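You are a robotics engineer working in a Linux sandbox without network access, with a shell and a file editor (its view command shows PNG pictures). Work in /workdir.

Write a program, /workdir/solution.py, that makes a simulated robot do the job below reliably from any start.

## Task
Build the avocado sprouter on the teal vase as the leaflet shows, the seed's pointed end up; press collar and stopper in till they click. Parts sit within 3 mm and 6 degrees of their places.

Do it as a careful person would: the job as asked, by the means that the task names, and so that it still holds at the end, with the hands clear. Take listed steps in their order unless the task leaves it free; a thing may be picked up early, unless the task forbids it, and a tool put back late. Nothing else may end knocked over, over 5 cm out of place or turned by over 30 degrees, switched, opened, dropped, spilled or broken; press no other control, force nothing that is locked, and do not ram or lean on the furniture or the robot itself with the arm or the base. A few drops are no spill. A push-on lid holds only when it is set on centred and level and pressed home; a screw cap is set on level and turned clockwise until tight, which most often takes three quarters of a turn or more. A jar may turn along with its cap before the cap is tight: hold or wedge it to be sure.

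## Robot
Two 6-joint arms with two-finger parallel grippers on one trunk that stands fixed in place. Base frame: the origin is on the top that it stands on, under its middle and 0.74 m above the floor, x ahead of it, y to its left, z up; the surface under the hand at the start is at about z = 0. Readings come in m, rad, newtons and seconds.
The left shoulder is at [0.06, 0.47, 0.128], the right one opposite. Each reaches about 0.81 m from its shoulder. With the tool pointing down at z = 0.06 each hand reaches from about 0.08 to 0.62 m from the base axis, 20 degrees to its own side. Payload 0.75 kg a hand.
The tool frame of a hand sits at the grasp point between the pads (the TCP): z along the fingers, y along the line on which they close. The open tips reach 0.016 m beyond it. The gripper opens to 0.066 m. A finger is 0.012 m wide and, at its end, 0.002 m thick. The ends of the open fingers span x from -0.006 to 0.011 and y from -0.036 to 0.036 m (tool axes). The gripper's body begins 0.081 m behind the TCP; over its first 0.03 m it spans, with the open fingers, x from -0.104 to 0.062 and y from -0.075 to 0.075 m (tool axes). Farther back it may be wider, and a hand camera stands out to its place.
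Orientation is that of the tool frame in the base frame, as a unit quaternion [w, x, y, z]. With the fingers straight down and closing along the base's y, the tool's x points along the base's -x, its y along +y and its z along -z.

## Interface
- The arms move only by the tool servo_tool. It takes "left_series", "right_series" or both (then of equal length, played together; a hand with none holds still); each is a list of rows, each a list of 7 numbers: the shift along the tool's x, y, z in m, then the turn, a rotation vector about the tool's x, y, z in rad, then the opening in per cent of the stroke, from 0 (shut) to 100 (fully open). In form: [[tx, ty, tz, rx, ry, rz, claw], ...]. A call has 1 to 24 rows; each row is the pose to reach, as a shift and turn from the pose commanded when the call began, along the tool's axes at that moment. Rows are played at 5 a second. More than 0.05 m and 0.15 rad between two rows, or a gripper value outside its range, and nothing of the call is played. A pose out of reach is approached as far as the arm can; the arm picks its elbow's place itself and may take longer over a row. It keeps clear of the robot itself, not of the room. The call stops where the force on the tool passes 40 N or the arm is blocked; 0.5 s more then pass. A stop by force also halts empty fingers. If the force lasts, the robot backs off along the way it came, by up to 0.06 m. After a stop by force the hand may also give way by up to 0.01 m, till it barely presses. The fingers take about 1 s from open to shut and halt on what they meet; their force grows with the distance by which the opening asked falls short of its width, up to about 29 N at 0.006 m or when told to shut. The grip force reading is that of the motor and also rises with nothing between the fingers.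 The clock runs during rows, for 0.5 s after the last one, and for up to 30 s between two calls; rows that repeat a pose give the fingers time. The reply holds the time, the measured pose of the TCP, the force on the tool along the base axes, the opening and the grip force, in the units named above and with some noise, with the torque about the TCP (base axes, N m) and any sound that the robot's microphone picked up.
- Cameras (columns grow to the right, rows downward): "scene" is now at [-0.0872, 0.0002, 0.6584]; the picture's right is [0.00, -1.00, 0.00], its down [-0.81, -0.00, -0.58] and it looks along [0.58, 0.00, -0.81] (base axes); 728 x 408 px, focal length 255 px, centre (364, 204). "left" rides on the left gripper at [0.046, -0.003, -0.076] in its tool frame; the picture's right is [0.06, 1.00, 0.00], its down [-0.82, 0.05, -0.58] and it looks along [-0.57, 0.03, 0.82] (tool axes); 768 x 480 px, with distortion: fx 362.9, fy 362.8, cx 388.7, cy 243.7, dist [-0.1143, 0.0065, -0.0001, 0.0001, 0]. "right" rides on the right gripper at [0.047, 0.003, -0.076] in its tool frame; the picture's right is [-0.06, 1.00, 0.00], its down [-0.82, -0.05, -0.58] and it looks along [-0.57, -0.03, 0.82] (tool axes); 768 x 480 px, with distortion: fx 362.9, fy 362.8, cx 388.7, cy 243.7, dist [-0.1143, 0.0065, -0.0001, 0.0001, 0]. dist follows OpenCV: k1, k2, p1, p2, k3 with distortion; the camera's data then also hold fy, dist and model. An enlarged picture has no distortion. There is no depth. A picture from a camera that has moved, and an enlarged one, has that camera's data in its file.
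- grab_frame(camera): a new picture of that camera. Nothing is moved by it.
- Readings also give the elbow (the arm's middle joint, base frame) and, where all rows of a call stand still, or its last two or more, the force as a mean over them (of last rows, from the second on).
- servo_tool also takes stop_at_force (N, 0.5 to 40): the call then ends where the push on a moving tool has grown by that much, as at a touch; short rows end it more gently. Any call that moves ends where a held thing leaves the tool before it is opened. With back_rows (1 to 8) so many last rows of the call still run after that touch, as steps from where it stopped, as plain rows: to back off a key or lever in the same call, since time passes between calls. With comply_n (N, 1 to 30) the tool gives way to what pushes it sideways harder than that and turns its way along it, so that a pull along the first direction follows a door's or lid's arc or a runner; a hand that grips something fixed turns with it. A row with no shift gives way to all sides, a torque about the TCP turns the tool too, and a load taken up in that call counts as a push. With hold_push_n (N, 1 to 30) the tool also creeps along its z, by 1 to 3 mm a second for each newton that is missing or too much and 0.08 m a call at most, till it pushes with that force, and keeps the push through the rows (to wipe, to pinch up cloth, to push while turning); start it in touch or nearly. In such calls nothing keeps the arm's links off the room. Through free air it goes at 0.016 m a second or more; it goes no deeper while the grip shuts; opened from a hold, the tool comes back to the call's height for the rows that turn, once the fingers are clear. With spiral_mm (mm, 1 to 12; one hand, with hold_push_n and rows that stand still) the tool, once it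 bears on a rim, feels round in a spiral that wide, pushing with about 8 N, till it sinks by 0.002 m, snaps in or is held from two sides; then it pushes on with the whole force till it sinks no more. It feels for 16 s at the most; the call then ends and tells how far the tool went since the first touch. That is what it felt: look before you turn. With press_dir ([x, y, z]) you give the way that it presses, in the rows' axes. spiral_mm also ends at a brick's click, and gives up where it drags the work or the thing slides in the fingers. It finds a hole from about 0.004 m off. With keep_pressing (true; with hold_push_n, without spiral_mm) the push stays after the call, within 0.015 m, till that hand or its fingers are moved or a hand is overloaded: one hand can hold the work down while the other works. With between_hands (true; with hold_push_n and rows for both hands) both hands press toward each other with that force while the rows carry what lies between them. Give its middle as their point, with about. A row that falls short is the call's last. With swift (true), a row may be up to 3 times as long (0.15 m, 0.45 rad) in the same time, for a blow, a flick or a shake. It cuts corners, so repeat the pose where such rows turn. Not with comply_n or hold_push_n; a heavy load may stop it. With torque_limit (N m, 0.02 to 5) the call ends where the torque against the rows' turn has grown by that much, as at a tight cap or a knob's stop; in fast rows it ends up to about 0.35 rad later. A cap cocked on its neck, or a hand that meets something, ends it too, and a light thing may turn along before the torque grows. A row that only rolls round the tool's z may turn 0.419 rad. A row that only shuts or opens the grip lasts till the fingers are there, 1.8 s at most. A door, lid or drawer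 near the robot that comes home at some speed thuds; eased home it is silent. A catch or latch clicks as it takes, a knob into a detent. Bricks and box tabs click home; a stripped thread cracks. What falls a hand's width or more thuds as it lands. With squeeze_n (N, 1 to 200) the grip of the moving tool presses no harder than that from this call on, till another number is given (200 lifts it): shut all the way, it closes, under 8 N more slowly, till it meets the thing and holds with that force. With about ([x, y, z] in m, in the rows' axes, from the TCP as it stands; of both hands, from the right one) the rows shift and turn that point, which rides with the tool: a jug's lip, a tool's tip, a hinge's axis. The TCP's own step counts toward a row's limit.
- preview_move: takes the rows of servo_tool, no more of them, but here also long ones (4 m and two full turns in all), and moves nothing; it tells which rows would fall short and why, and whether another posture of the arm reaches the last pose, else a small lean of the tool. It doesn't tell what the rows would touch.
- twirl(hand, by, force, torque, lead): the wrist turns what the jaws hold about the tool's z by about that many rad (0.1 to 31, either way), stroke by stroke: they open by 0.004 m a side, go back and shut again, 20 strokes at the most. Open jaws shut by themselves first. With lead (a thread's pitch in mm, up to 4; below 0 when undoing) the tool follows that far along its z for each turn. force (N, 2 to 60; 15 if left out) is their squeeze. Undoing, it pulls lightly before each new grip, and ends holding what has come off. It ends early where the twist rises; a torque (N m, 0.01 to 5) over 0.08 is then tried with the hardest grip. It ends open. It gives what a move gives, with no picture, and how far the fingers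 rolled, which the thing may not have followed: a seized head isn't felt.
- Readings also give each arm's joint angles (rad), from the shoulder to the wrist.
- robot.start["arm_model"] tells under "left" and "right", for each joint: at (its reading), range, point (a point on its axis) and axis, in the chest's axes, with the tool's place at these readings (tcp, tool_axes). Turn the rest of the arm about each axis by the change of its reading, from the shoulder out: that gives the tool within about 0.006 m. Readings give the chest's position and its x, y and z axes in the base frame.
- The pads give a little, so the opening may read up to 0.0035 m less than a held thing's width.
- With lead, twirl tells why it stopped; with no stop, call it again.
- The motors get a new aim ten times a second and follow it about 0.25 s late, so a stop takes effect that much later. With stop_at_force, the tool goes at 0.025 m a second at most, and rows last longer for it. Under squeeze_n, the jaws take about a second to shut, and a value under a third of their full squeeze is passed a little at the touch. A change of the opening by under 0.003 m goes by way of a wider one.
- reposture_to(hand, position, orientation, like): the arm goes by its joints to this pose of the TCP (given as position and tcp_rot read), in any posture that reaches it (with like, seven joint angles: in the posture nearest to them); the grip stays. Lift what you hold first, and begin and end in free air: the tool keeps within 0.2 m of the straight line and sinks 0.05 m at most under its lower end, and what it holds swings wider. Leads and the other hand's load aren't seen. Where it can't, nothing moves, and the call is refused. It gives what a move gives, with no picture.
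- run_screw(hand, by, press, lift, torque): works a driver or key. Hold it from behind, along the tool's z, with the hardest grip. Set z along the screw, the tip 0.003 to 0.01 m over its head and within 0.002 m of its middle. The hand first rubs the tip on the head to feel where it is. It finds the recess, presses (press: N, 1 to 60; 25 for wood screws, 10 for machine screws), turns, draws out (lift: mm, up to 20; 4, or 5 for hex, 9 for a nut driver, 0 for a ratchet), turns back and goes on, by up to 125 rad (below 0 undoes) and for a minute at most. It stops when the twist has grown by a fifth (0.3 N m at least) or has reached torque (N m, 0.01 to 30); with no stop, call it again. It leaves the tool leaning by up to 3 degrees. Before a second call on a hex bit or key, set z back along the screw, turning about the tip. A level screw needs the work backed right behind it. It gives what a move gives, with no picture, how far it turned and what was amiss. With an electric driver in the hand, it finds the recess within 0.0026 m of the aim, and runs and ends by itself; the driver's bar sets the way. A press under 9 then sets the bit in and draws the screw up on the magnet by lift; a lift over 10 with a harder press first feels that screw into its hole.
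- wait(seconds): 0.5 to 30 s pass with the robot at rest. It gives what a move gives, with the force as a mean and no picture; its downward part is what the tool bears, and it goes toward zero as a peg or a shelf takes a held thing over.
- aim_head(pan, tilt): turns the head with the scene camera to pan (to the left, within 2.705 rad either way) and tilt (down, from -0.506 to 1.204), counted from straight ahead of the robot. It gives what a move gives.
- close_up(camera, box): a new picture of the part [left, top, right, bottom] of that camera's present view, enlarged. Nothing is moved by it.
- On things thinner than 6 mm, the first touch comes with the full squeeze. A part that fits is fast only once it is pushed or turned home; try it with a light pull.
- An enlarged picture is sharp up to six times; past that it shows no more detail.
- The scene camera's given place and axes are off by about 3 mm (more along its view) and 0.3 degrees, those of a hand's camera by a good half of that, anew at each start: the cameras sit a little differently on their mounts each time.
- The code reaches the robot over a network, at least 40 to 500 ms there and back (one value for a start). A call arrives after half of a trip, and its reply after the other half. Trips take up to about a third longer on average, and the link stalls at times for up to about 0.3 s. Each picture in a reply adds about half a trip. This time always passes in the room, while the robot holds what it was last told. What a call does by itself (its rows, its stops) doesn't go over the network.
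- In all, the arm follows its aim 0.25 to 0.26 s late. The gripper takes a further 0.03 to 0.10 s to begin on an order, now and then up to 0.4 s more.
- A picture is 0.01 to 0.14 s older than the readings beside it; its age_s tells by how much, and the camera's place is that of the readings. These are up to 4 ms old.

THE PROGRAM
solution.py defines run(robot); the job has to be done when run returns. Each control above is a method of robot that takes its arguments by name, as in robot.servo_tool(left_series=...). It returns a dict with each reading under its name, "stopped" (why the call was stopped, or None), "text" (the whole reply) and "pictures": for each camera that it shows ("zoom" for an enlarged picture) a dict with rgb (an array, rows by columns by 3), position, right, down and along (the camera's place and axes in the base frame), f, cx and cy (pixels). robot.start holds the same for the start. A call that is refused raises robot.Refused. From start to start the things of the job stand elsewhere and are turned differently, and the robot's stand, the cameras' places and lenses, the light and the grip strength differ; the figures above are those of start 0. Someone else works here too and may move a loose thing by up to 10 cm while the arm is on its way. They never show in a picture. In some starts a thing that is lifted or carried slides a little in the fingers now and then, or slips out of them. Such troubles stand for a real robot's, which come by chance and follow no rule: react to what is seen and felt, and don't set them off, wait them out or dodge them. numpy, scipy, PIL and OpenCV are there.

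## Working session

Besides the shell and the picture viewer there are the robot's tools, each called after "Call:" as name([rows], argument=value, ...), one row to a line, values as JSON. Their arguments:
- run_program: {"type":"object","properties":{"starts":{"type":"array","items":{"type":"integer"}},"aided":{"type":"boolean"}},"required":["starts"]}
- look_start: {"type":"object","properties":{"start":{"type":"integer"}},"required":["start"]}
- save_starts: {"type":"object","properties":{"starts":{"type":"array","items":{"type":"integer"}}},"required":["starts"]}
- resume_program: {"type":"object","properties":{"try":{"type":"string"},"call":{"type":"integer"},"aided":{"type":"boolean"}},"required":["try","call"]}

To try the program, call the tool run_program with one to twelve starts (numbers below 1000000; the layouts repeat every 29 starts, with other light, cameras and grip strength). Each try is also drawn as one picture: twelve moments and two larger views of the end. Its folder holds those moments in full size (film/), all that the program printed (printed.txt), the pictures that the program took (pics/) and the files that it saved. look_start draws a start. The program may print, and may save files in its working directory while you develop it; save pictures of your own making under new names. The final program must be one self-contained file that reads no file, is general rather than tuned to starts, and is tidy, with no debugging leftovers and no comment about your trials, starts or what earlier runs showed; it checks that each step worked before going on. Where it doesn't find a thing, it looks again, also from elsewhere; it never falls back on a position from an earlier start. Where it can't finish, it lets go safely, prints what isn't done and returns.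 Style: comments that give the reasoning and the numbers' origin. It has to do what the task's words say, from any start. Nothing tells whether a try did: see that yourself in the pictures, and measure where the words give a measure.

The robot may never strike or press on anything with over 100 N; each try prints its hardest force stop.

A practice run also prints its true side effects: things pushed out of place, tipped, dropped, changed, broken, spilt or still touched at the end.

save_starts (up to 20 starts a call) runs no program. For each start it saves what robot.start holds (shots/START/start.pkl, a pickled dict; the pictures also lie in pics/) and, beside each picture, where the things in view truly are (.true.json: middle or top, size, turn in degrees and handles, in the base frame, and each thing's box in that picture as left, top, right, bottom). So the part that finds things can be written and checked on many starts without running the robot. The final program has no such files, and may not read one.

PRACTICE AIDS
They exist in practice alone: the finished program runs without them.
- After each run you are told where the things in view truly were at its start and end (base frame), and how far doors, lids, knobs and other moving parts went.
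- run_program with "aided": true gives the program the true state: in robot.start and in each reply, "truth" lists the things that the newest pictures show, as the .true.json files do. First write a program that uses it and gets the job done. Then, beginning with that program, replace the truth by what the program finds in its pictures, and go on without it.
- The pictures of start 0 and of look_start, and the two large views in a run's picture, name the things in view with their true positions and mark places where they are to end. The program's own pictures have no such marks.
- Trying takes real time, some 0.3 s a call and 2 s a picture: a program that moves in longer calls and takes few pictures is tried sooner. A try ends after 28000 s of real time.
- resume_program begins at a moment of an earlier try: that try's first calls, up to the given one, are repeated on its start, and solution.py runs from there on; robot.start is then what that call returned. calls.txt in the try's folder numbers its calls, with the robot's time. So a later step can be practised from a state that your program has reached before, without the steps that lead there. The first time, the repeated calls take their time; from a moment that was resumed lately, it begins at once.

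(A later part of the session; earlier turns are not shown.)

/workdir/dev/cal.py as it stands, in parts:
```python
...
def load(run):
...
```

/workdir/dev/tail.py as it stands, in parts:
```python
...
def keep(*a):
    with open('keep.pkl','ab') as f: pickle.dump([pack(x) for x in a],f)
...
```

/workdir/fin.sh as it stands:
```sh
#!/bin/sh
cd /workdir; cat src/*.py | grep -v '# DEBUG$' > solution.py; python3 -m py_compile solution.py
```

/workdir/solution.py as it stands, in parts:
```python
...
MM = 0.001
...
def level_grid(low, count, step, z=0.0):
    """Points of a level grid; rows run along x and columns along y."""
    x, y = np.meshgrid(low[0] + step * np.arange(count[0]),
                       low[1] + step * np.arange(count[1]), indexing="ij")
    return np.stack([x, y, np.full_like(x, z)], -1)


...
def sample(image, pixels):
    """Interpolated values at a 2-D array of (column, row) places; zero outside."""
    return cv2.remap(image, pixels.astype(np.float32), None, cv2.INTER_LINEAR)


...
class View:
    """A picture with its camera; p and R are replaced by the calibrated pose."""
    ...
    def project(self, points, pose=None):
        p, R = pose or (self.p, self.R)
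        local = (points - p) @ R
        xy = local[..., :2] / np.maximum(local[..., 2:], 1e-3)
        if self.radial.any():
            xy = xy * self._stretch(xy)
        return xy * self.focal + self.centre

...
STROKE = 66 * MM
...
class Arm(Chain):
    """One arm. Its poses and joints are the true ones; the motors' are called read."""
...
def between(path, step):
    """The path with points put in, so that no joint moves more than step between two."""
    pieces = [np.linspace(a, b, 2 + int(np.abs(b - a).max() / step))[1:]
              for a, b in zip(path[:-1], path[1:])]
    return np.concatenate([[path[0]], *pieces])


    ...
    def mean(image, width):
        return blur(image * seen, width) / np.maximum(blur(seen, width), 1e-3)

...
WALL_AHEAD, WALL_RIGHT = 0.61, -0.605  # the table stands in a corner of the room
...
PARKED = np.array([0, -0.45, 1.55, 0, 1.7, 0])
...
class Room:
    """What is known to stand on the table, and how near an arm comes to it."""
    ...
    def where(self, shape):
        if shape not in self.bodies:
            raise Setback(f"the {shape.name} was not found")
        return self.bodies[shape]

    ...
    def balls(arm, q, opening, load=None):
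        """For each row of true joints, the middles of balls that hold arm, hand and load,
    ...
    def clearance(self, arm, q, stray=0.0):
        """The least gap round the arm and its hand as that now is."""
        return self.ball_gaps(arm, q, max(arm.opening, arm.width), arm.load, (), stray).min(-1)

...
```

Call:
run_program(starts=[174,175,176,177,178,179,180,181,182,183,184,185])

```text
start 174: the program ran to its end; ended at 685 s after 353 calls; force stops 0; side effects: none; picture: runs/057_start174/film.png
truly, at the start (base frame, m): sprouting vase middle [0.332, 0.074, 0.056], turned 119.0 degrees; seed cradle middle [0.438, -0.219, 0.01], turned 23.0 degrees; avocado seed middle [0.149, -0.231, 0.022], turned 28.0 degrees; glass dome middle [0.244, -0.322, 0.042], turned -26.0 degrees; cork collar middle [0.215, 0.005, 0.011], turned 158.0 degrees; vent stopper middle [0.2, -0.082, 0.013], turned -94.0 degrees; sprouter parts tray middle [0.322, -0.17, 0.007], turned -90.0 degrees; sprouter leaflet middle [0.592, -0.034, 0.133], turned -86.0 degrees
truly, at the end (base frame, m): sprouting vase middle [0.332, 0.074, 0.056], turned 119.0 degrees; seed cradle middle [0.331, 0.075, 0.126], turned 82.0 degrees; avocado seed middle [0.331, 0.075, 0.145], turned 117.0 degrees; glass dome middle [0.331, 0.075, 0.167], turned -37.0 degrees; cork collar middle [0.332, 0.074, 0.115], turned 172.0 degrees; vent stopper middle [0.331, 0.075, 0.211], turned -105.0 degrees
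[53] collar left 0.66 pitch 10 [0.33  0.071 0.104]
[86] press
[96]    heard snap stopped None
[100] cradle right 1.08 pitch 25 [0.334 0.071 0.118]
[124]    heard None stopped stopped in row 2 (right hand): the held thing left the tool; the commanded pose is now the measured one
[124] Setback: the right arm was stopped: stopped in row 2 (right hand): the held thing left the tool; the commanded pose is now the measured one
[138] cradle left 0.98 pitch 18 [0.33  0.071 0.117]
[149] seed right 1.47 pitch 25 [0.335 0.07  0.123]
[199] dome right 1.54 pitch 25 [0.334 0.071 0.125]
[235] dome left 0.31 pitch 10 [0.334 0.071 0.125]
[273] stopper right 4.54 pitch -41 [0.24 0.   0.  ]
[307] stopper left 0.77 pitch 10 [0.334 0.072 0.2  ]
[340] press
[349]    heard snap stopped None
The sprouter is built.

start 175: the program ran to its end; ended at 720 s after 364 calls; force stops 0; side effects: none; picture: runs/057_start175/film.png
truly, at the start (base frame, m): sprouting vase middle [0.326, 0.101, 0.056], turned -81.0 degrees; seed cradle middle [0.053, -0.306, 0.01], turned 24.0 degrees; avocado seed middle [0.348, -0.016, 0.022], turned -75.0 degrees; glass dome middle [0.242, -0.289, 0.047], turned 102.0 degrees; cork collar middle [0.239, -0.134, 0.016], turned 167.0 degrees; vent stopper middle [0.411, -0.236, 0.012], turned 45.0 degrees; sprouter parts tray middle [0.272, -0.22, 0.007], turned -90.0 degrees; sprouter leaflet middle [0.55, -0.024, 0.133], turned -89.0 degrees
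truly, at the end (base frame, m): sprouting vase middle [0.326, 0.101, 0.056], turned -81.0 degrees; seed cradle middle [0.326, 0.101, 0.126], turned 54.0 degrees; avocado seed middle [0.326, 0.1, 0.145], turned -89.0 degrees; glass dome middle [0.325, 0.102, 0.167], turned 148.0 degrees; cork collar middle [0.326, 0.101, 0.115], turned -178.0 degrees; vent stopper middle [0.325, 0.102, 0.211], turned 97.0 degrees; sprouter parts tray middle [0.272, -0.22, 0.007], turned -90.0 degrees
[53] collar left 0.95 pitch 25 [0.329 0.102 0.104]
[90]    heard snap stopped None
[95] cradle right 2.43 pitch -12 [ 0.12 -0.06  0.  ]
[130] cradle left 0.64 pitch 16 [0.331 0.101 0.117]
[168] seed left 0.69 pitch 9 [0.331 0.101 0.123]
[215] dome right 1.66 pitch 3 [0.16 0.   0.  ]
[250] dome left 0.29 pitch 9 [0.331 0.101 0.126]
[286] stopper right 2.05 pitch 11 [ 0.24 -0.02  0.  ]
[318] stopper left 0.7 pitch 17 [0.33  0.102 0.2  ]
[352] press
[361]    heard snap stopped None
The sprouter is built.

start 176: the program ran to its end; ended at 581 s after 303 calls; force stops 0; side effects: none; picture: runs/057_start176/film.png
truly, at the start (base frame, m): sprouting vase middle [0.204, 0.077, 0.056], turned 73.0 degrees; seed cradle middle [0.184, -0.033, 0.01], turned -63.0 degrees; avocado seed middle [0.417, -0.289, 0.022], turned 138.0 degrees; glass dome middle [0.246, -0.398, 0.042], turned 156.0 degrees; cork collar middle [0.257, -0.22, 0.016], turned 124.0 degrees; vent stopper middle [0.101, -0.18, 0.012], turned -116.0 degrees; sprouter parts tray middle [0.222, -0.22, 0.007], turned -90.0 degrees; sprouter leaflet middle [0.504, 0.031, 0.133], turned -93.0 degrees
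truly, at the end (base frame, m): sprouting vase middle [0.204, 0.077, 0.056], turned 73.0 degrees; seed cradle middle [0.204, 0.076, 0.126], turned -78.0 degrees; avocado seed middle [0.205, 0.078, 0.145], turned -178.0 degrees; glass dome middle [0.204, 0.076, 0.167], turned 170.0 degrees; cork collar middle [0.204, 0.077, 0.115], turned 154.0 degrees; vent stopper middle [0.204, 0.076, 0.211], turned -117.0 degrees
[53] collar right 0.9 pitch 17 [0.206 0.076 0.104]
[88]    heard snap stopped None
[95] cradle left 0.71 pitch 10 [0.207 0.076 0.116]
[133] seed right 0.81 pitch 17 [0.208 0.077 0.123]
[172]   peck failed seed [-0.2 -1.2  1. ]
[198] dome right 0.99 pitch 17 [0.207 0.076 0.125]
[248] stopper left 1.1 pitch 25 [0.207 0.076 0.199]
[291] press
[300]    heard snap stopped None
The sprouter is built.

start 177: the program ran to its end; ended at 660 s after 301 calls; force stops 0; side effects: none; picture: runs/057_start177/film.png
truly, at the start (base frame, m): sprouting vase middle [0.288, 0.074, 0.056], turned 81.0 degrees; seed cradle middle [0.4, -0.029, 0.011], turned 40.0 degrees; avocado seed middle [0.113, -0.314, 0.022], turned 135.0 degrees; glass dome middle [0.188, -0.062, 0.042], turned 55.0 degrees; cork collar middle [0.372, -0.258, 0.016], turned 96.0 degrees; vent stopper middle [0.377, 0.149, 0.012], turned -173.0 degrees; sprouter parts tray middle [0.322, -0.17, 0.007], turned -90.0 degrees; sprouter leaflet middle [0.59, -0.091, 0.133], turned -90.0 degrees
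truly, at the end (base frame, m): sprouting vase middle [0.287, 0.073, 0.056], turned 81.0 degrees; seed cradle middle [0.287, 0.073, 0.126], turned 40.0 degrees; avocado seed middle [0.288, 0.074, 0.145], turned 31.0 degrees; glass dome middle [0.288, 0.072, 0.167], turned 70.0 degrees; cork collar middle [0.287, 0.073, 0.115], turned 155.0 degrees; vent stopper middle [0.288, 0.072, 0.211], turned -158.0 degrees
[52] collar right 1.26 pitch 17 [0.291 0.074 0.104]
[86]    heard snap stopped None
[94] cradle right 0.82 pitch 21 [0.293 0.076 0.116]
[138] seed right 1.84 pitch 24 [0.293 0.074 0.123]
[148] Setback: the seed is no longer where it was
[161] seed right 1.33 pitch 25 [0.29  0.074 0.123]
[212] dome left 0.32 pitch 18 [0.292 0.074 0.125]
[251] stopper left 0.79 pitch 18 [0.294 0.073 0.2  ]
[288] press
[297]    heard snap stopped None
The sprouter is built.

start 178: the program ran to its end; ended at 883 s after 408 calls; force stops 0; side effects: none; picture: runs/057_start178/film.png
truly, at the start (base frame, m): sprouting vase middle [0.312, 0.149, 0.056], turned 12.0 degrees; seed cradle middle [0.13, -0.237, 0.01], turned -45.0 degrees; avocado seed middle [0.424, 0.025, 0.022], turned 170.0 degrees; glass dome middle [0.319, -0.335, 0.042], turned 80.0 degrees; cork collar middle [0.381, -0.195, 0.016], turned -136.0 degrees; vent stopper middle [0.396, -0.277, 0.017], turned -151.0 degrees; sprouter parts tray middle [0.322, -0.17, 0.007], turned -90.0 degrees; sprouter leaflet middle [0.608, -0.065, 0.133], turned -86.0 degrees
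truly, at the end (base frame, m): sprouting vase middle [0.312, 0.149, 0.056], turned 12.0 degrees; seed cradle middle [0.311, 0.149, 0.126], turned -30.0 degrees; avocado seed middle [0.312, 0.149, 0.145], turned -175.0 degrees; glass dome middle [0.311, 0.15, 0.167], turned 147.0 degrees; cork collar middle [0.312, 0.149, 0.115], turned -66.0 degrees; vent stopper middle [0.311, 0.15, 0.211], turned -76.0 degrees
[53] collar right 2.07 pitch 10 [0.16 0.   0.  ]
[86] collar left 0.64 pitch 9 [0.302 0.148 0.104]
[125] press
[134]    heard snap stopped None
[137] cradle right 2.08 pitch 3 [0.16 0.   0.  ]
[174] cradle left 0.58 pitch 9 [0.306 0.15  0.117]
[213] seed left 0.64 pitch 18 [0.305 0.149 0.122]
[258] dome right 1.61 pitch 10 [0.16 0.   0.  ]
[291] dome left 0.27 pitch 9 [0.305 0.15  0.124]
[331] stopper right 2.16 pitch 2 [ 0.14 -0.08  0.  ]
[366] stopper left 0.7 pitch 17 [0.305 0.15  0.199]
[402]    heard snap stopped None
The sprouter is built.

start 179: the program ran to its end; ended at 528 s after 288 calls; force stops 0; side effects: none; picture: runs/057_start179/film.png
truly, at the start (base frame, m): sprouting vase middle [0.273, 0.091, 0.056], turned -99.0 degrees; seed cradle middle [0.418, -0.031, 0.011], turned 35.0 degrees; avocado seed middle [0.324, -0.34, 0.022], turned 133.0 degrees; glass dome middle [0.193, -0.059, 0.042], turned 44.0 degrees; cork collar middle [0.356, -0.118, 0.016], turned -90.0 degrees; vent stopper middle [0.266, -0.129, 0.017], turned -37.0 degrees; sprouter parts tray middle [0.322, -0.17, 0.007], turned -90.0 degrees; sprouter leaflet middle [0.597, 0.022, 0.133], turned -84.0 degrees
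truly, at the end (base frame, m): sprouting vase middle [0.273, 0.091, 0.056], turned -99.0 degrees; seed cradle middle [0.273, 0.091, 0.126], turned 50.0 degrees; avocado seed middle [0.275, 0.092, 0.145], turned -152.0 degrees; glass dome middle [0.273, 0.09, 0.167], turned 59.0 degrees; cork collar middle [0.273, 0.091, 0.115], turned -76.0 degrees; vent stopper middle [0.273, 0.09, 0.211], turned -37.0 degrees
[52] collar right 1.03 pitch 25 [0.273 0.09  0.104]
[90]    heard snap stopped None
[97] cradle right 0.83 pitch 19 [0.275 0.09  0.117]
[143] seed right 1.18 pitch 24 [0.274 0.09  0.123]
[186] dome left 0.32 pitch 17 [0.275 0.09  0.125]
[230] stopper left 1.06 pitch 25 [0.275 0.089 0.2  ]
[276] press
[285]    heard snap stopped None
The sprouter is built.

start 180: the program ran to its end; ended at 66 s after 27 calls; force stops 0; side effects: pressed on wally- with the arm or base; picture: runs/057_start180/film.png
truly, at the start (base frame, m): sprouting vase middle [0.248, 0.066, 0.056], turned 78.0 degrees; seed cradle middle [0.111, -0.137, 0.011], turned -168.0 degrees; avocado seed middle [0.256, -0.267, 0.027], turned 90.0 degrees; glass dome middle [0.119, 0.019, 0.042], turned 131.0 degrees; cork collar middle [0.383, -0.219, 0.011], turned 93.0 degrees; vent stopper middle [0.103, -0.227, 0.013], turned -89.0 degrees; sprouter leaflet middle [0.483, 0.117, 0.133], turned -98.0 degrees; sprouter parts tray middle [0.222, -0.17, 0.007], turned -90.0 degrees
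truly, at the end (base frame, m): sprouting vase middle [0.248, 0.066, 0.056], turned 78.0 degrees; seed cradle middle [0.111, -0.137, 0.011], turned -168.0 degrees; avocado seed middle [0.256, -0.267, 0.027], turned 90.0 degrees; glass dome middle [0.119, 0.019, 0.042], turned 131.0 degrees; cork collar middle [0.383, -0.219, 0.011], turned 93.0 degrees; vent stopper middle [0.103, -0.227, 0.013], turned -89.0 degrees
ething outside); the commanded pose is now the measured one
[18]    TEXT the right upper arm leant on something, up to 59 N
[18] Setback: the right arm was stopped: stopped in row 3 (right hand): the arm was blocked (upper arm on something outside); the commanded pose is now the measured one
[19]    TEXT the right upper arm leant on something, up to 15 N
[20]    heard None stopped stopped in row 3 (right hand): the arm was blocked (upper arm on something outside); the commanded pose is now the measured one
[20]    TEXT the right upper arm leant on something, up to 49 N
[20] Setback: the right arm was stopped: stopped in row 3 (right hand): the arm was blocked (upper arm on something outside); the commanded pose is now the measured one
[21]    TEXT the right upper arm leant on something, up to 12 N
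[22]    heard None stopped stopped in row 3 (right hand): the arm was blocked (upper arm on something outside); the commanded pose is now the measured one
[22]    TEXT the right upper arm leant on something, up to 64 N
[22] Setback: the right arm was stopped: stopped in row 3 (right hand): the arm was blocked (upper arm on something outside); the commanded pose is now the measured one
[23]    TEXT the right upper arm leant on something, up to 6 N
[24]    heard None stopped stopped in row 3 (right hand): the arm was blocked (upper arm on something outside); the commanded pose is now the measured one
[24]    TEXT the right upper arm leant on something, up to 61 N
[24] Setback: the right arm was stopped: stopped in row 3 (right hand): the arm was blocked (upper arm on something outside); the commanded pose is now the measured one
[25]    TEXT the right upper arm leant on something, up to 41 N
[26]    heard None stopped stopped in row 3 (right hand): the arm was blocked (upper arm on something outside); the commanded pose is now the measured one
[26]    TEXT the right upper arm leant on something, up to 45 N
[26] Setback: the right arm was stopped: stopped in row 3 (right hand): the arm was blocked (upper arm on something outside); the commanded pose is now the measured one
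[27]    TEXT the right upper arm leant on something, up to 12 N
Not done: the collar is not in its place; the cradle is not in its place; the seed is not in its place; the dome is not in its place; the stopper is not in its place; last setback: the right arm was stopped: stopped in row 3 (right hand): the arm was blocked (upper arm on something outside); the commanded pose is now the measured one

start 181: the program ran to its end; ended at 533 s after 308 calls; force stops 0; side effects: none; picture: runs/057_start181/film.png
truly, at the start (base frame, m): sprouting vase middle [0.3, 0.051, 0.056], turned -82.0 degrees; seed cradle middle [0.409, 0.066, 0.01], turned -51.0 degrees; avocado seed middle [0.187, -0.072, 0.022], turned 16.0 degrees; glass dome middle [0.228, -0.342, 0.042], turned -125.0 degrees; cork collar middle [0.365, -0.153, 0.016], turned 16.0 degrees; vent stopper middle [0.312, -0.115, 0.017], turned 54.0 degrees; sprouter parts tray middle [0.322, -0.17, 0.007], turned -90.0 degrees; sprouter leaflet middle [0.605, 0.051, 0.133], turned -93.0 degrees
truly, at the end (base frame, m): sprouting vase middle [0.3, 0.051, 0.056], turned -82.0 degrees; seed cradle middle [0.299, 0.05, 0.126], turned -73.0 degrees; avocado seed middle [0.3, 0.05, 0.145], turned 30.0 degrees; glass dome middle [0.299, 0.051, 0.167], turned 175.0 degrees; cork collar middle [0.3, 0.051, 0.115], turned 31.0 degrees; vent stopper middle [0.299, 0.051, 0.211], turned 39.0 degrees
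[53] collar right 0.82 pitch 18 [0.298 0.049 0.104]
[91] press
[101]    heard snap stopped None
[106] cradle left 0.78 pitch 10 [0.301 0.05  0.118]
[115] Setback: the cradle is no longer where it was
[128] cradle left 0.75 pitch 18 [0.299 0.049 0.117]
[164] seed left 0.6 pitch 18 [0.301 0.049 0.123]
[205] dome right 1.04 pitch 25 [0.301 0.049 0.125]
[246] stopper left 0.96 pitch 25 [0.3   0.05  0.199]
[278]    heard snap stopped None
[280]    heard pop stopped None
[283] press
[293]    heard snap stopped None
[294]    heard pop stopped None
[294] press
[304]    heard snap stopped None
The sprouter is built.

start 182: the program ran to its end; ended at 674 s after 321 calls; force stops 0; side effects: none; picture: runs/057_start182/film.png
truly, at the start (base frame, m): sprouting vase middle [0.307, 0.086, 0.056], turned 20.0 degrees; seed cradle middle [0.174, -0.227, 0.01], turned 148.0 degrees; avocado seed middle [0.309, -0.307, 0.022], turned 51.0 degrees; glass dome middle [0.291, -0.241, 0.047], turned 90.0 degrees; cork collar middle [0.361, -0.154, 0.016], turned 130.0 degrees; vent stopper middle [0.172, -0.128, 0.012], turned 29.0 degrees; sprouter parts tray middle [0.322, -0.17, 0.007], turned -90.0 degrees; sprouter leaflet middle [0.582, -0.107, 0.133], turned -97.0 degrees
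truly, at the end (base frame, m): sprouting vase middle [0.307, 0.086, 0.056], turned 20.0 degrees; seed cradle middle [0.307, 0.086, 0.126], turned -140.0 degrees; avocado seed middle [0.308, 0.087, 0.145], turned 19.0 degrees; glass dome middle [0.306, 0.086, 0.167], turned 135.0 degrees; cork collar middle [0.307, 0.086, 0.115], turned -140.0 degrees; vent stopper middle [0.306, 0.086, 0.211], turned 44.0 degrees
[53] collar right 1.18 pitch 25 [0.304 0.086 0.104]
[88] press
[98]    heard snap stopped None
[102] cradle right 1.33 pitch 25 [0.304 0.086 0.118]
[148] seed right 1.27 pitch 25 [0.304 0.085 0.123]
[192] dome right 1.59 pitch 10 [0.16 0.   0.  ]
[226] dome left 0.28 pitch 9 [0.304 0.085 0.125]
[263] stopper left 0.82 pitch 25 [0.304 0.086 0.2  ]
[305] press
[314]    heard snap, pop stopped None
[317]    heard snap stopped None
The sprouter is built.

start 183: the program ran to its end; ended at 738 s after 348 calls; force stops 0; side effects: none; picture: runs/057_start183/film.png
truly, at the start (base frame, m): sprouting vase middle [0.319, 0.089, 0.056], turned -104.0 degrees; seed cradle middle [0.33, -0.311, 0.011], turned 60.0 degrees; avocado seed middle [0.421, 0.052, 0.022], turned 95.0 degrees; glass dome middle [0.269, -0.083, 0.047], turned 48.0 degrees; cork collar middle [0.207, -0.181, 0.013], turned -5.0 degrees; vent stopper middle [0.376, -0.142, 0.017], turned 102.0 degrees; sprouter parts tray middle [0.322, -0.17, 0.007], turned -90.0 degrees; sprouter leaflet middle [0.597, 0.001, 0.133], turned -91.0 degrees
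truly, at the end (base frame, m): sprouting vase middle [0.318, 0.089, 0.056], turned -103.0 degrees; seed cradle middle [0.318, 0.089, 0.126], turned -165.0 degrees; avocado seed middle [0.318, 0.087, 0.145], turned 76.0 degrees; glass dome middle [0.317, 0.089, 0.167], turned 60.0 degrees; cork collar middle [0.318, 0.089, 0.115], turned -119.0 degrees; vent stopper middle [0.317, 0.089, 0.211], turned 165.0 degrees
[53] collar right 1.35 pitch 20 [0.317 0.086 0.104]
[100] press
[109]    heard snap stopped None
[115] cradle right 1.39 pitch 19 [0.318 0.088 0.118]
[156] seed left 0.76 pitch 11 [0.318 0.087 0.123]
[165] Setback: the seed is no longer where it was
[178] seed left 0.59 pitch 17 [0.316 0.086 0.123]
[199] Setback: the seed has swung in the fingers
[222] dome left 0.38 pitch 17 [0.319 0.087 0.126]
[267] stopper right 2.07 pitch 10 [0.16 0.   0.  ]
[302] stopper left 0.72 pitch 10 [0.318 0.087 0.2  ]
[335] press
[344]    heard snap stopped None
The sprouter is built.

start 184: the program ran to its end; ended at 580 s after 279 calls; force stops 0; side effects: none; picture: runs/057_start184/film.png
truly, at the start (base frame, m): sprouting vase middle [0.205, 0.017, 0.056], turned -178.0 degrees; seed cradle middle [0.087, -0.148, 0.01], turned 98.0 degrees; avocado seed middle [0.32, -0.12, 0.027], turned -18.0 degrees; glass dome middle [0.241, -0.396, 0.042], turned 143.0 degrees; cork collar middle [0.327, 0.117, 0.011], turned 151.0 degrees; vent stopper middle [0.375, -0.291, 0.012], turned -8.0 degrees; sprouter parts tray middle [0.272, -0.22, 0.007], turned -90.0 degrees; sprouter leaflet middle [0.527, 0.023, 0.133], turned -83.0 degrees
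truly, at the end (base frame, m): sprouting vase middle [0.156, -0.007, 0.056], turned 178.0 degrees; seed cradle middle [0.156, -0.007, 0.126], turned 83.0 degrees; avocado seed middle [0.156, -0.008, 0.145], turned 42.0 degrees; glass dome middle [0.156, -0.008, 0.167], turned 173.0 degrees; cork collar middle [0.156, -0.007, 0.115], turned 135.0 degrees; vent stopper middle [0.156, -0.008, 0.211], turned 67.0 degrees; sprouter parts tray middle [0.272, -0.22, 0.007], turned -90.0 degrees
[52] Setback: the vase is no longer where it was
[65] collar left 0.67 pitch 10 [ 0.155 -0.008  0.104]
[101] press
[110]    heard snap stopped None
[115] cradle right 0.67 pitch 10 [ 0.158 -0.007  0.118]
[159] seed right 0.67 pitch 11 [ 0.157 -0.008  0.123]
[203] dome right 0.55 pitch 10 [ 0.157 -0.008  0.125]
[242] stopper right 1.02 pitch 10 [ 0.157 -0.009  0.199]
[273]    heard snap stopped None
The sprouter is built.

start 185: the program ran to its end; ended at 501 s after 281 calls; force stops 0; side effects: none; picture: runs/057_start185/film.png
truly, at the start (base frame, m): sprouting vase middle [0.135, 0.087, 0.056], turned -7.0 degrees; seed cradle middle [0.25, -0.247, 0.015], turned -123.0 degrees; avocado seed middle [0.217, -0.165, 0.027], turned -170.0 degrees; glass dome middle [0.088, -0.18, 0.042], turned 56.0 degrees; cork collar middle [0.32, 0.063, 0.011], turned 155.0 degrees; vent stopper middle [0.367, -0.248, 0.012], turned -120.0 degrees; sprouter parts tray middle [0.222, -0.17, 0.007], turned -90.0 degrees; sprouter leaflet middle [0.492, 0.054, 0.133], turned -95.0 degrees
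truly, at the end (base frame, m): sprouting vase middle [0.135, 0.087, 0.056], turned -6.0 degrees; seed cradle middle [0.135, 0.087, 0.126], turned -107.0 degrees; avocado seed middle [0.135, 0.088, 0.145], turned -171.0 degrees; glass dome middle [0.134, 0.088, 0.167], turned 70.0 degrees; cork collar middle [0.135, 0.087, 0.115], turned 141.0 degrees; vent stopper middle [0.134, 0.088, 0.211], turned -120.0 degrees
[55] collar left 0.64 pitch 10 [0.136 0.085 0.104]
[92] press
[102]    heard snap stopped None
[106] cradle right 0.86 pitch 18 [0.139 0.086 0.118]
[141] seed right 0.8 pitch 17 [0.138 0.085 0.123]
[191] dome left 0.59 pitch 25 [0.138 0.086 0.125]
[229] stopper right 1.25 pitch 25 [0.138 0.087 0.199]
[263] press
[272]    heard snap, pop stopped None
[275]    heard snap stopped None
The sprouter is built.
```

```bash
cd /workdir && head -30 runs/057_start180/log.txt | cut -c1-220; python3 - <<'E'
import pickle,glob,numpy as np
np.set_printoptions(suppress=True,precision=3,linewidth=200)
s=pickle.load(open('runs/057_start180/keep.pkl','rb'))[1]
for k,v in s.items():
    if k not in('pictures','text','arm_model'): print(k,v)
print(s['arm_model']['right'])
E
ls shots | tr '\n' ' '
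```

```text
     q 1 [1.101, 0.476, 0.0, 0.836, 0.0, 1.859, 1.096] [0.635, -0.18, 0.0, 1.47, -0.002, 1.868, 0.634] [0.0656, -0.4667, 0.4338]
     q 2 [1.101, 0.344, 0.0, 1.005, 0.0, 1.82, 1.098] [0.635, -0.18, 0.0, 1.47, -0.002, 1.868, 0.634] [0.0656, -0.4667, 0.4338]
     q 3 [-0.065, -0.459, 0.0, 1.559, 0.051, 1.7, -0.045] [0.637, -0.18, 0.0, 1.468, -0.002, 1.868, 0.634] [0.0656, -0.4667, 0.4338]
[4]    heard None stopped stopped in row 6 (right hand): the arm was blocked (upper arm on something outside); the commanded pose is now the measured one
[4]    TEXT the right upper arm leant on something, up to 17 N
     q 4 [-0.065, -0.459, 0.0, 1.559, 0.051, 1.698, -0.045] [0.623, -0.435, 0.0, 1.478, 0.002, 1.861, 0.621] [-0.0008, -0.5133, 0.4262]
[4] Setback: the right arm was stopped: stopped in row 6 (right hand): the arm was blocked (upper arm on something outside); the commanded pose is now the measured one
[5]    TEXT the right upper arm leant on something, up to 8 N
     q 5 [0.003, -0.44, 0.0, 1.545, 0.003, 1.7, 0.002] [0.623, -0.435, 0.0, 1.48, 0.002, 1.859, 0.621] [-0.0008, -0.5133, 0.4262]
[6]    heard None stopped stopped in row 3 (right hand): the arm was blocked (upper arm on something outside); the commanded pose is now the measured one
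[6]    TEXT the right upper arm leant on something, up to 64 N
     q 6 [0.003, -0.44, 0.0, 1.545, 0.003, 1.7, 0.002] [0.621, -0.435, 0.0, 1.485, 0.012, 1.843, 0.623] [-0.0008, -0.5133, 0.4262]
[6] Setback: the right arm was stopped: stopped in row 3 (right hand): the arm was blocked (upper arm on something outside); the commanded pose is now the measured one
[7]    TEXT the right upper arm leant on something, up to 8 N
     q 7 [-0.005, -0.456, 0.0, 1.552, 0.0, 1.7, -0.003] [0.621, -0.435, 0.0, 1.485, 0.012, 1.847, 0.623] [-0.0008, -0.5133, 0.4262]
[8]    heard None stopped stopped in row 3 (right hand): the arm was blocked (upper arm on something outside); the commanded pose is now the measured one
[8]    TEXT the right upper arm leant on something, up to 68 N
     q 8 [-0.005, -0.454, 0.0, 1.552, 0.0, 1.703, -0.003] [0.621, -0.436, 0.0, 1.499, 0.035, 1.817, 0.628] [-0.0008, -0.5133, 0.4262]
[8] Setback: the right arm was stopped: stopped in row 3 (right hand): the arm was blocked (upper arm on something outside); the commanded pose is now the measured one
[9]    TEXT the right upper arm leant on something, up to 42 N
     q 9 [-0.005, -0.456, 0.0, 1.552, 0.0, 1.698, -0.003] [0.621, -0.435, 0.0, 1.499, 0.028, 1.82, 0.625] [-0.0008, -0.5133, 0.4262]
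[10]    heard None stopped stopped in row 3 (right hand): the arm was blocked (upper arm on something outside); the commanded pose is now the measured one
[10]    TEXT the right upper arm leant on something, up to 54 N
     q 10 [-0.005, -0.454, 0.0, 1.55, 0.0, 1.698, -0.003] [0.618, -0.436, 0.0, 1.511, 0.059, 1.794, 0.63] [0.0002, -0.5137, 0.4233]
[10] Setback: the right arm was stopped: stopped in row 3 (right hand): the arm was blocked (upper arm on something outside); the commanded pose is now the measured one
[11]    TEXT the right upper arm leant on something, up to 16 N
     q 11 [-0.002, -0.45, 0.0, 1.553, -0.002, 1.696, 0.0] [0.618, -0.436, 0.0, 1.51, 0.03, 1.813, 0.632] [-0.0019, -0.5108, 0.4235]
[12]    heard None stopped stopped in row 3 (right hand): the arm was blocked (upper arm on something outside); the commanded pose is now the measured one
[12]    TEXT the right upper arm leant on something, up to 71 N
     q 12 [-0.002, -0.45, 0.0, 1.552, -0.002, 1.696, 0.0] [0.62, -0.436, 0.0, 1.529, 0.082, 1.766, 0.639] [-0.0019, -0.5108, 0.4235]
stopped None
clock 0.0
left_position [0.288, 0.022, 0.2387]
left_tcp_rot [-0.003, 0.002, 1.0, 0.008]
left_wrist_force [0.6, -0.8, -0.1]
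left_ft_torque [0.0, -0.01, -0.02]
left_grip_width 0.0662
left_gripper_force 0.1
left_joint angles [1.1, 0.625, 0.0, 0.599, 0.0, 1.934, 1.094]
left_elbow [0.1611, 0.2697, 0.337]
right_position [0.2935, -0.2978, 0.3176]
right_tcp_rot [-0.004, -0.001, 1.0, -0.004]
right_wrist_force [0.5, 0.7, 0.2]
right_ft_torque [-0.01, -0.01, 0.02]
right_grip_width 0.0659
right_gripper_force 0.0
right_joint angles [0.635, -0.18, 0.0, 1.47, -0.002, 1.866, 0.634]
right_elbow [0.0656, -0.4667, 0.4338]
chest position [0.0001, -0.0, 0.128]
chest axes [[1.0, 0.0, 0.0], [0.0, 1.0, 0.0], [0.0, 0.0, 1.0]]
head pan, tilt [-0.216, 1.089]
{'at': [0.636, -0.18064, 0.0, 1.46939, -0.00122, 1.86646, 0.63373], 'range': [[-3.05433, 3.05433], [-1.81514, 1.22173], [0.0, 0.0], [0.03491, 3.10669], [-3.05433, 3.05433], [-1.8326, 2.19911], [-3.05433, 3.05433]], 'point': [[0.06, -0.47, -0.048], [0.06, -0.47, 0.0], [0.06, -0.47, 0.0], [0.0638, -0.4672, 0.3059], [0.2183, -0.3531, 0.3615], [0.2956, -0.296, 0.3894], [0.2945, -0.297, 0.2846]], 'axis': [[0.0, 0.0, 1.0], [-0.594, 0.8044, 0.0], [0.0, 0.0, 0.0], [-0.594, 0.8044, 0.0], [0.7727, 0.5706, 0.2784], [-0.5938, 0.8046, -0.0012], [-0.0102, -0.009, -0.9999]], 'slides': [False, False, False, False, False, False, False], 'tcp': [0.2936, -0.2978, 0.1896], 'tool_axes': [[-1.0, -0.0011, 0.0094], [-0.0012, 1.0, -0.009], [-0.0094, -0.009, -0.9999]]}
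0 1 10 11 12 13 14 15 16 17 18 19 2 20 21 22 23 24 25 26 27 28 3 4 5 6 7 8 9 
```

View /workdir/runs/057_start180/film.png

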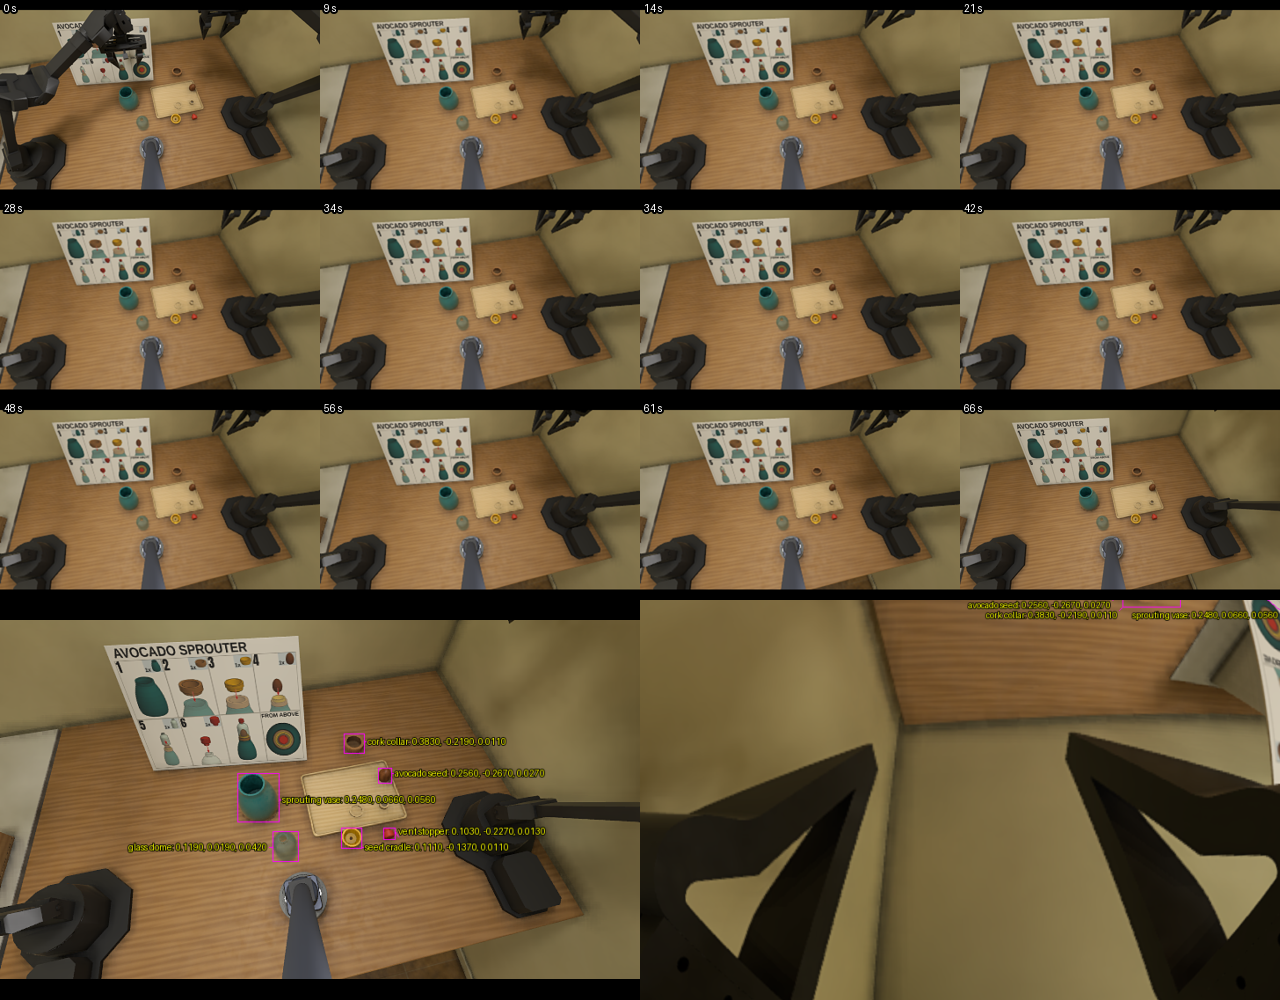

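Call:
save_starts(starts=[1000,1001,1002,1003,1004,1005,1006,1007,1008,1009,1010,1011,1012,1013,1014,1015,1016,1017,1018,1019])

```text
shots/1000: start.pkl, pics/000_scene.true.json, pics/000_right.true.json, pics/000_left.true.json
shots/1001: start.pkl, pics/000_scene.true.json, pics/000_right.true.json, pics/000_left.true.json
shots/1002: start.pkl, pics/000_scene.true.json, pics/000_right.true.json, pics/000_left.true.json
shots/1003: start.pkl, pics/000_scene.true.json, pics/000_right.true.json, pics/000_left.true.json
shots/1004: start.pkl, pics/000_scene.true.json, pics/000_right.true.json, pics/000_left.true.json
shots/1005: start.pkl, pics/000_scene.true.json, pics/000_right.true.json, pics/000_left.true.json
shots/1006: start.pkl, pics/000_scene.true.json, pics/000_right.true.json, pics/000_left.true.json
shots/1007: start.pkl, pics/000_scene.true.json, pics/000_right.true.json, pics/000_left.true.json
shots/1008: start.pkl, pics/000_scene.true.json, pics/000_right.true.json, pics/000_left.true.json
shots/1009: start.pkl, pics/000_scene.true.json, pics/000_right.true.json, pics/000_left.true.json
shots/1010: start.pkl, pics/000_scene.true.json, pics/000_right.true.json, pics/000_left.true.json
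shots/1011: start.pkl, pics/000_scene.true.json, pics/000_right.true.json, pics/000_left.true.json
shots/1012: start.pkl, pics/000_scene.true.json, pics/000_right.true.json, pics/000_left.true.json
shots/1013: start.pkl, pics/000_scene.true.json, pics/000_right.true.json, pics/000_left.true.json
shots/1014: start.pkl, pics/000_scene.true.json, pics/000_right.true.json, pics/000_left.true.json
shots/1015: start.pkl, pics/000_scene.true.json, pics/000_right.true.json, pics/000_left.true.json
shots/1016: start.pkl, pics/000_scene.true.json, pics/000_right.true.json, pics/000_left.true.json
shots/1017: start.pkl, pics/000_scene.true.json, pics/000_right.true.json, pics/000_left.true.json
shots/1018: start.pkl, pics/000_scene.true.json, pics/000_right.true.json, pics/000_left.true.json
shots/1019: start.pkl, pics/000_scene.true.json, pics/000_right.true.json, pics/000_left.true.json
```

```bash
cd /workdir && ./fin.sh && cat > starts.py <<'E'
import pickle,glob,numpy as np,os
S={}
for f in glob.glob('shots/*/start.pkl'):
    S[int(f.split('/')[1])]=pickle.load(open(f,'rb'))
for f in sorted(glob.glob('runs/*/keep.pkl')):
    try:
        n=int(f.split('/')[1].split('start')[1].split('_')[0])
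        if n in S: continue
        r=pickle.load(open(f,'rb'))
        if r[0]=='start' and r[1]['clock']==0: S[n]=r[1]
    except Exception as e: pass
pickle.dump(S,open('/tmp/starts.pkl','wb'))
np.set_printoptions(suppress=True,precision=3,linewidth=200)
print(len(S))
for side in('left','right'):
    Q=np.array([s[side+'_joint angles'] for s in S.values()]); P=np.array([s[side+'_position'] for s in S.values()])
    print(side); print(np.percentile(np.c_[Q,P],[0,2,10,50,90,98,100],axis=0))
print(sorted((s['right_joint angles'][1],s['right_joint angles'][0],n) for n,s in S.items())[:12])
E
python3 starts.py
```

```text
121
left
[[ 0.002 -0.344  0.     0.239 -0.003  1.489 -0.003  0.264  0.014  0.203]
 [ 0.002 -0.333  0.     0.474 -0.003  1.49  -0.002  0.269  0.021  0.204]
 [ 0.003 -0.063  0.     0.613 -0.002  1.644  0.002  0.286  0.038  0.238]
 [ 0.918  0.321  0.     1.049  0.     1.803  0.911  0.329  0.113  0.239]
 [ 1.087  0.616  0.     1.534  0.002  1.934  1.082  0.349  0.469  0.28 ]
 [ 1.102  0.694  0.     1.731  0.002  2.013  1.095  0.396  0.47   0.318]
 [ 1.107  0.805  0.     1.731  0.002  2.171  1.101  0.396  0.47   0.325]]
right
[[-0.002 -0.244  0.     0.471 -0.002  1.492 -0.003  0.267 -0.471  0.203]
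 [-0.002 -0.186  0.     0.648 -0.002  1.492 -0.003  0.273 -0.471  0.203]
 [ 0.447 -0.073  0.     0.946 -0.002  1.634  0.443  0.288 -0.322  0.239]
 [ 0.871  0.087  0.     1.337  0.     1.728  0.866  0.326 -0.182  0.24 ]
 [ 0.93   0.398  0.     1.531  0.003  1.878  0.925  0.355 -0.094  0.305]
 [ 1.065  0.592  0.     1.731  0.003  1.953  1.059  0.397 -0.06   0.332]
 [ 1.107  0.696  0.     1.791  0.005  1.993  1.103  0.421 -0.014  0.336]]
[(-0.244, 0.445, 61), (-0.201, 0.372, 148), (-0.188, 0.354, 1018), (-0.182, 0.635, 60), (-0.18, 0.635, 180), (-0.15, 0.644, 1005), (-0.117, 0.487, 119), (-0.113, 0.504, 2), (-0.091, 0.649, 176), (-0.089, 0.658, 3), (-0.084, 0.855, 6), (-0.077, 0.658, 63)]
```

```bash
cd /workdir && cat > raise_t.py <<'E'
import pickle,json,numpy as np
from solution import *
np.set_printoptions(suppress=True,precision=3,linewidth=200)
S=pickle.load(open('/tmp/starts.pkl','rb'))
class L: pass
def leaflet(n):
    t=json.load(open(f'shots/{n%29}/pics/000_scene.true.json'))
    t=t if isinstance(t,list) else t.get('things',t)
    for x in t:
        if 'leaflet' in x['name']: return x
print(leaflet(0))
def old(q): return [q+[0,-.3,0,0,0,0],PARKED]
def new(q,lim=0.0): return [q-np.eye(6)[1]*np.clip(q[1]-lim,0,.3),PARKED]
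for name,f in(('old',old),('new',new),('new-.1',lambda q:new(q,-.1))):
    out=[]
    for n,s in S.items():
        l=L(); l.start=s
        arms=[Arm(l,'left'),Arm(l,'right')]; room=Room(arms)
        for arm in arms:
            path=between(np.array([arm.joints,*f(arm.joints)]),.02)
            pts,r=room.balls(arm,path,STROKE)
            wall=(pts[...,1]-r-WALL_RIGHT).min(1); z=(pts[...,2]-r).min(1); x=(pts[...,0]+r).max(1)
            cl=room.clearance(arm,path)
            lowx=np.where(pts[...,2]-r<0.3,pts[...,0]+r,0).max(1)
            out.append((n,arm.side=='right',wall.min(),z.min()-z[0],z.min(),lowx.max()-lowx[0],lowx.max(),cl[0],cl.min()))
            arm.read=PARKED.copy()
    o=np.array(out); print(name,'wall, dz, zmin, dx low, x low, cl0, clmin'); print(np.percentile(o[:,2:],[0,2,10,50,90,100],axis=0)); print(o[np.argsort(o[:,2])[:8],:3].T)
E
python3 raise_t.py
```

```text
{'name': 'sprouter leaflet', 'centre': [0.592, -0.034, 0.133], 'size': [0.42, 0.193, 0.265], 'yaw': -86.0, 'tilt': 0, 'foot_top_z': [0.0, 0.265], 'box': [310, 77, 440, 181]}
old wall, dz, zmin, dx low, x low, cl0, clmin
[[-0.018 -0.018  0.188  0.     0.075 -0.009 -0.018]
 [-0.008 -0.009  0.188  0.     0.107  0.029 -0.009]
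 [ 0.006  0.     0.222  0.     0.293  0.049  0.005]
 [ 0.291  0.     0.224  0.     0.35   0.092  0.038]
 [ 0.698  0.     0.272  0.     0.38   0.118  0.104]
 [ 0.99   0.     0.284  0.     0.516  0.139  0.134]]
[[ 180.      60.    1005.       6.     182.     122.      61.       3.   ]
 [   1.       1.       1.       1.       1.       1.       1.       1.   ]
 [  -0.018   -0.018   -0.014   -0.013   -0.009   -0.008   -0.008   -0.005]]
new wall, dz, zmin, dx low, x low, cl0, clmin
[[ 0.026 -0.007  0.188  0.     0.075 -0.009 -0.009]
 [ 0.028 -0.005  0.188  0.     0.107  0.029  0.026]
 [ 0.03   0.     0.222  0.     0.295  0.049  0.03 ]
 [ 0.291  0.     0.224  0.     0.35   0.092  0.045]
 [ 0.698  0.     0.276  0.012  0.38   0.118  0.104]
 [ 0.99   0.     0.284  0.036  0.516  0.139  0.134]]
[[ 180.      60.       6.     122.     182.      61.    1005.       4.   ]
 [   1.       1.       1.       1.       1.       1.       1.       1.   ]
 [   0.026    0.026    0.026    0.028    0.028    0.028    0.028    0.029]]
new-.1 wall, dz, zmin, dx low, x low, cl0, clmin
[[ 0.025 -0.007  0.188  0.     0.075 -0.009 -0.009]
 [ 0.025 -0.005  0.188  0.     0.107  0.029  0.025]
 [ 0.025  0.     0.222  0.     0.293  0.049  0.025]
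 [ 0.291  0.     0.224  0.     0.35   0.092  0.043]
 [ 0.698  0.     0.276  0.     0.38   0.118  0.104]
 [ 0.99   0.     0.284  0.013  0.516  0.139  0.134]]
[[152.    155.     21.      0.    141.     58.     17.    138.   ]
 [  1.      1.      1.      1.      1.      1.      1.      1.   ]
 [  0.025   0.025   0.025   0.025   0.025   0.025   0.025   0.025]]
```

```bash
cd /workdir && grep -n "DEBUG" src/90_job.py | cut -c1-200; for n in 174 175 176 177 178 179 181 182 183 184 185; do echo $n $(grep -i "inspect" runs/057_start$n/log.txt | grep -i seed | cut -c1-160); done; head -30 dev/seeds.py
```

```text
65:        show(view, [body], "load")  # DEBUG
66:        log("  load", np.round((body.within(p, R).middle - arm.load.middle) / MM, 1), np.round(np.cross(arm.load.axis, body.within(p, R).axis) / DEG, 1), round(body.score, 2), arm.width, truth(body
85:        show(views[-1], [pile], "seat")  # DEBUG
91:        log("  seat", member.name, np.round(pile.p / MM, 1), round(pile.score, 2), np.round((found.p - room.bodies[member].p) / MM, 1), round(found.score, 2), truth(found))  # DEBUG
104:        show(view, [body], "set")  # DEBUG
105:        log("  set", np.round((body.middle - seat.middle) / MM, 1), np.round(body.axis[:2] / DEG, 1), round(body.score, 2), truth(body))  # DEBUG
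117:        else:  # DEBUG
118:            note("  NOT SEATED", shape.name)  # DEBUG
133:            show(view, [room.bodies[shape]], "standoff")  # DEBUG
137:        log("  standoff", np.round((found.middle - body.middle) / MM, 1), np.round(found.axis, 2), round(found.score, 2), truth(found))  # DEBUG
150:        log("  arrive", np.round((arm.pose[0] - p) / MM, 1))  # DEBUG
153:        log("  width", arm.width)  # DEBUG
181:            log("   lower", np.round(-miss / MM, 1), "tilt", round(arm.tilt(arm.joints, R) / DEG, 1), "push", round(arm.force[2] - max(friction, 2), 1), self.link.clicks)  # DEBUG
211:        log("  peck", seat.shape.name, inward, stir)  # DEBUG
215:            before = arm.tip() - seat.p  # DEBUG
217:            log("  resight", np.round(before / MM, 1), np.round((arm.tip() - seat.p) / MM, 1))  # DEBUG
255:            self.args = arm, seat, R, depth  # DEBUG
256:            snapshot(self)  # DEBUG
261:            note("  peck failed", shape.name, np.round((arm.tip() - seat.p) / MM, 1))  # DEBUG
293:            note(shape.name, arm.side, round(move.cost, 2), "pitch", round(np.arcsin(move.R[2, 0]) / -DEG), np.round(move.target.p, 3))  # DEBUG
326:        for shape in self.room.built:  # DEBUG
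327:            body = self.scout.on_pile(shape, view)  # DEBUG
328:            log("final", shape.name, np.round((body.middle - self.room.seat(shape).middle) / MM, 1), np.round(body.axis[:2] / DEG, 1), round(body.score, 2), truth(body))  # DEBUG
344:                snapshot(self)  # DEBUG
346:                    note("press")  # DEBUG
353:                note("Setback:", setback)  # DEBUG
375:    robot = Spy(robot)  # DEBUG
377:    robot.job = job  # DEBUG
174
175
176
177
178
179
181
182
183
184
185
import glob,re,sys,numpy as np
np.set_printoptions(precision=1,suppress=True)
vec=lambda s:np.array(re.search(r'\[([^\]]*)\]',s)[1].split(),float)
for d in sorted(sum((glob.glob(f'/workdir/runs/{a}*') for a in sys.argv[2:]),[])):
    L=open(d+'/log.txt').read().split('\n'); side=None; on=False
    for l in L:
        m=re.match(r'\[\d+\] (\w+) (left|right) .*pitch (\S+) (\[.*)',l)
        if m: on=m[1]==sys.argv[1]; side=m[2]; tg=vec(m[4]); pitch=m[3]
        if not on: continue
        if l.startswith('   lower'): last=l
        if l.startswith('  seat'): seat=l
        if l.startswith('  set '):
            u=tg[:2]-[0.06,0.47 if side=='left' else -0.47]; u/=np.linalg.norm(u); M=np.array([u,[-u[1],u[0]]])
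            a=vec(last); b=vec(l); c=vec(seat[seat.index(']')+1:])
            print(d[-8:],side[0],pitch,'held(out,tan,z)',M@a[:2],a[2],last[last.index('push'):][:10],'set',M@b[:2],b[2],'|',round(np.hypot(*b[:2]),1),'tilt',vec(l[l.index(']')+1:]),'member',M@c[:2])
```

```bash
cd /workdir && cat > wall_t.py <<'E'
import glob,json,numpy as np,cv2
from solution import *
tiles=[]
for d in sorted(glob.glob('runs/05[67]_*')+glob.glob('runs/054_start15[5-9]')+glob.glob('runs/054_start161')):
    f=[p for p in sorted(glob.glob(d+'/pics/*scene.png')) if '000_' not in p]
    if not f: continue
    im=cv2.imread(f[0]); j=json.load(open(f[0][:-3]+'json')); j['rgb']=im[...,::-1]
    v=View(j)
    cells=level_grid([0.15,-0.72],(300,100),2*MM)
    t=sample(im,v.project(cells))[::-1,::-1].copy()
    t=np.uint8(np.clip(t*110./t.mean(),0,255))
    c=int(99-(WALL_RIGHT+0.72)/0.002); r=int(299-(WALL_AHEAD-0.15)/0.002)
    t[::6,c]=(0,0,255); t[r,::6]=(0,0,255)
    cv2.putText(t,d[-3:],(2,290),0,.5,(0,255,255)); tiles.append(t)
tiles+= [0*tiles[0]]*(-len(tiles)%15)
cv2.imwrite('/tmp/wall.png',np.vstack([np.hstack(tiles[i:i+15]) for i in range(0,len(tiles),15)]))
E
python3 wall_t.py
```

```text
(no output)
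```

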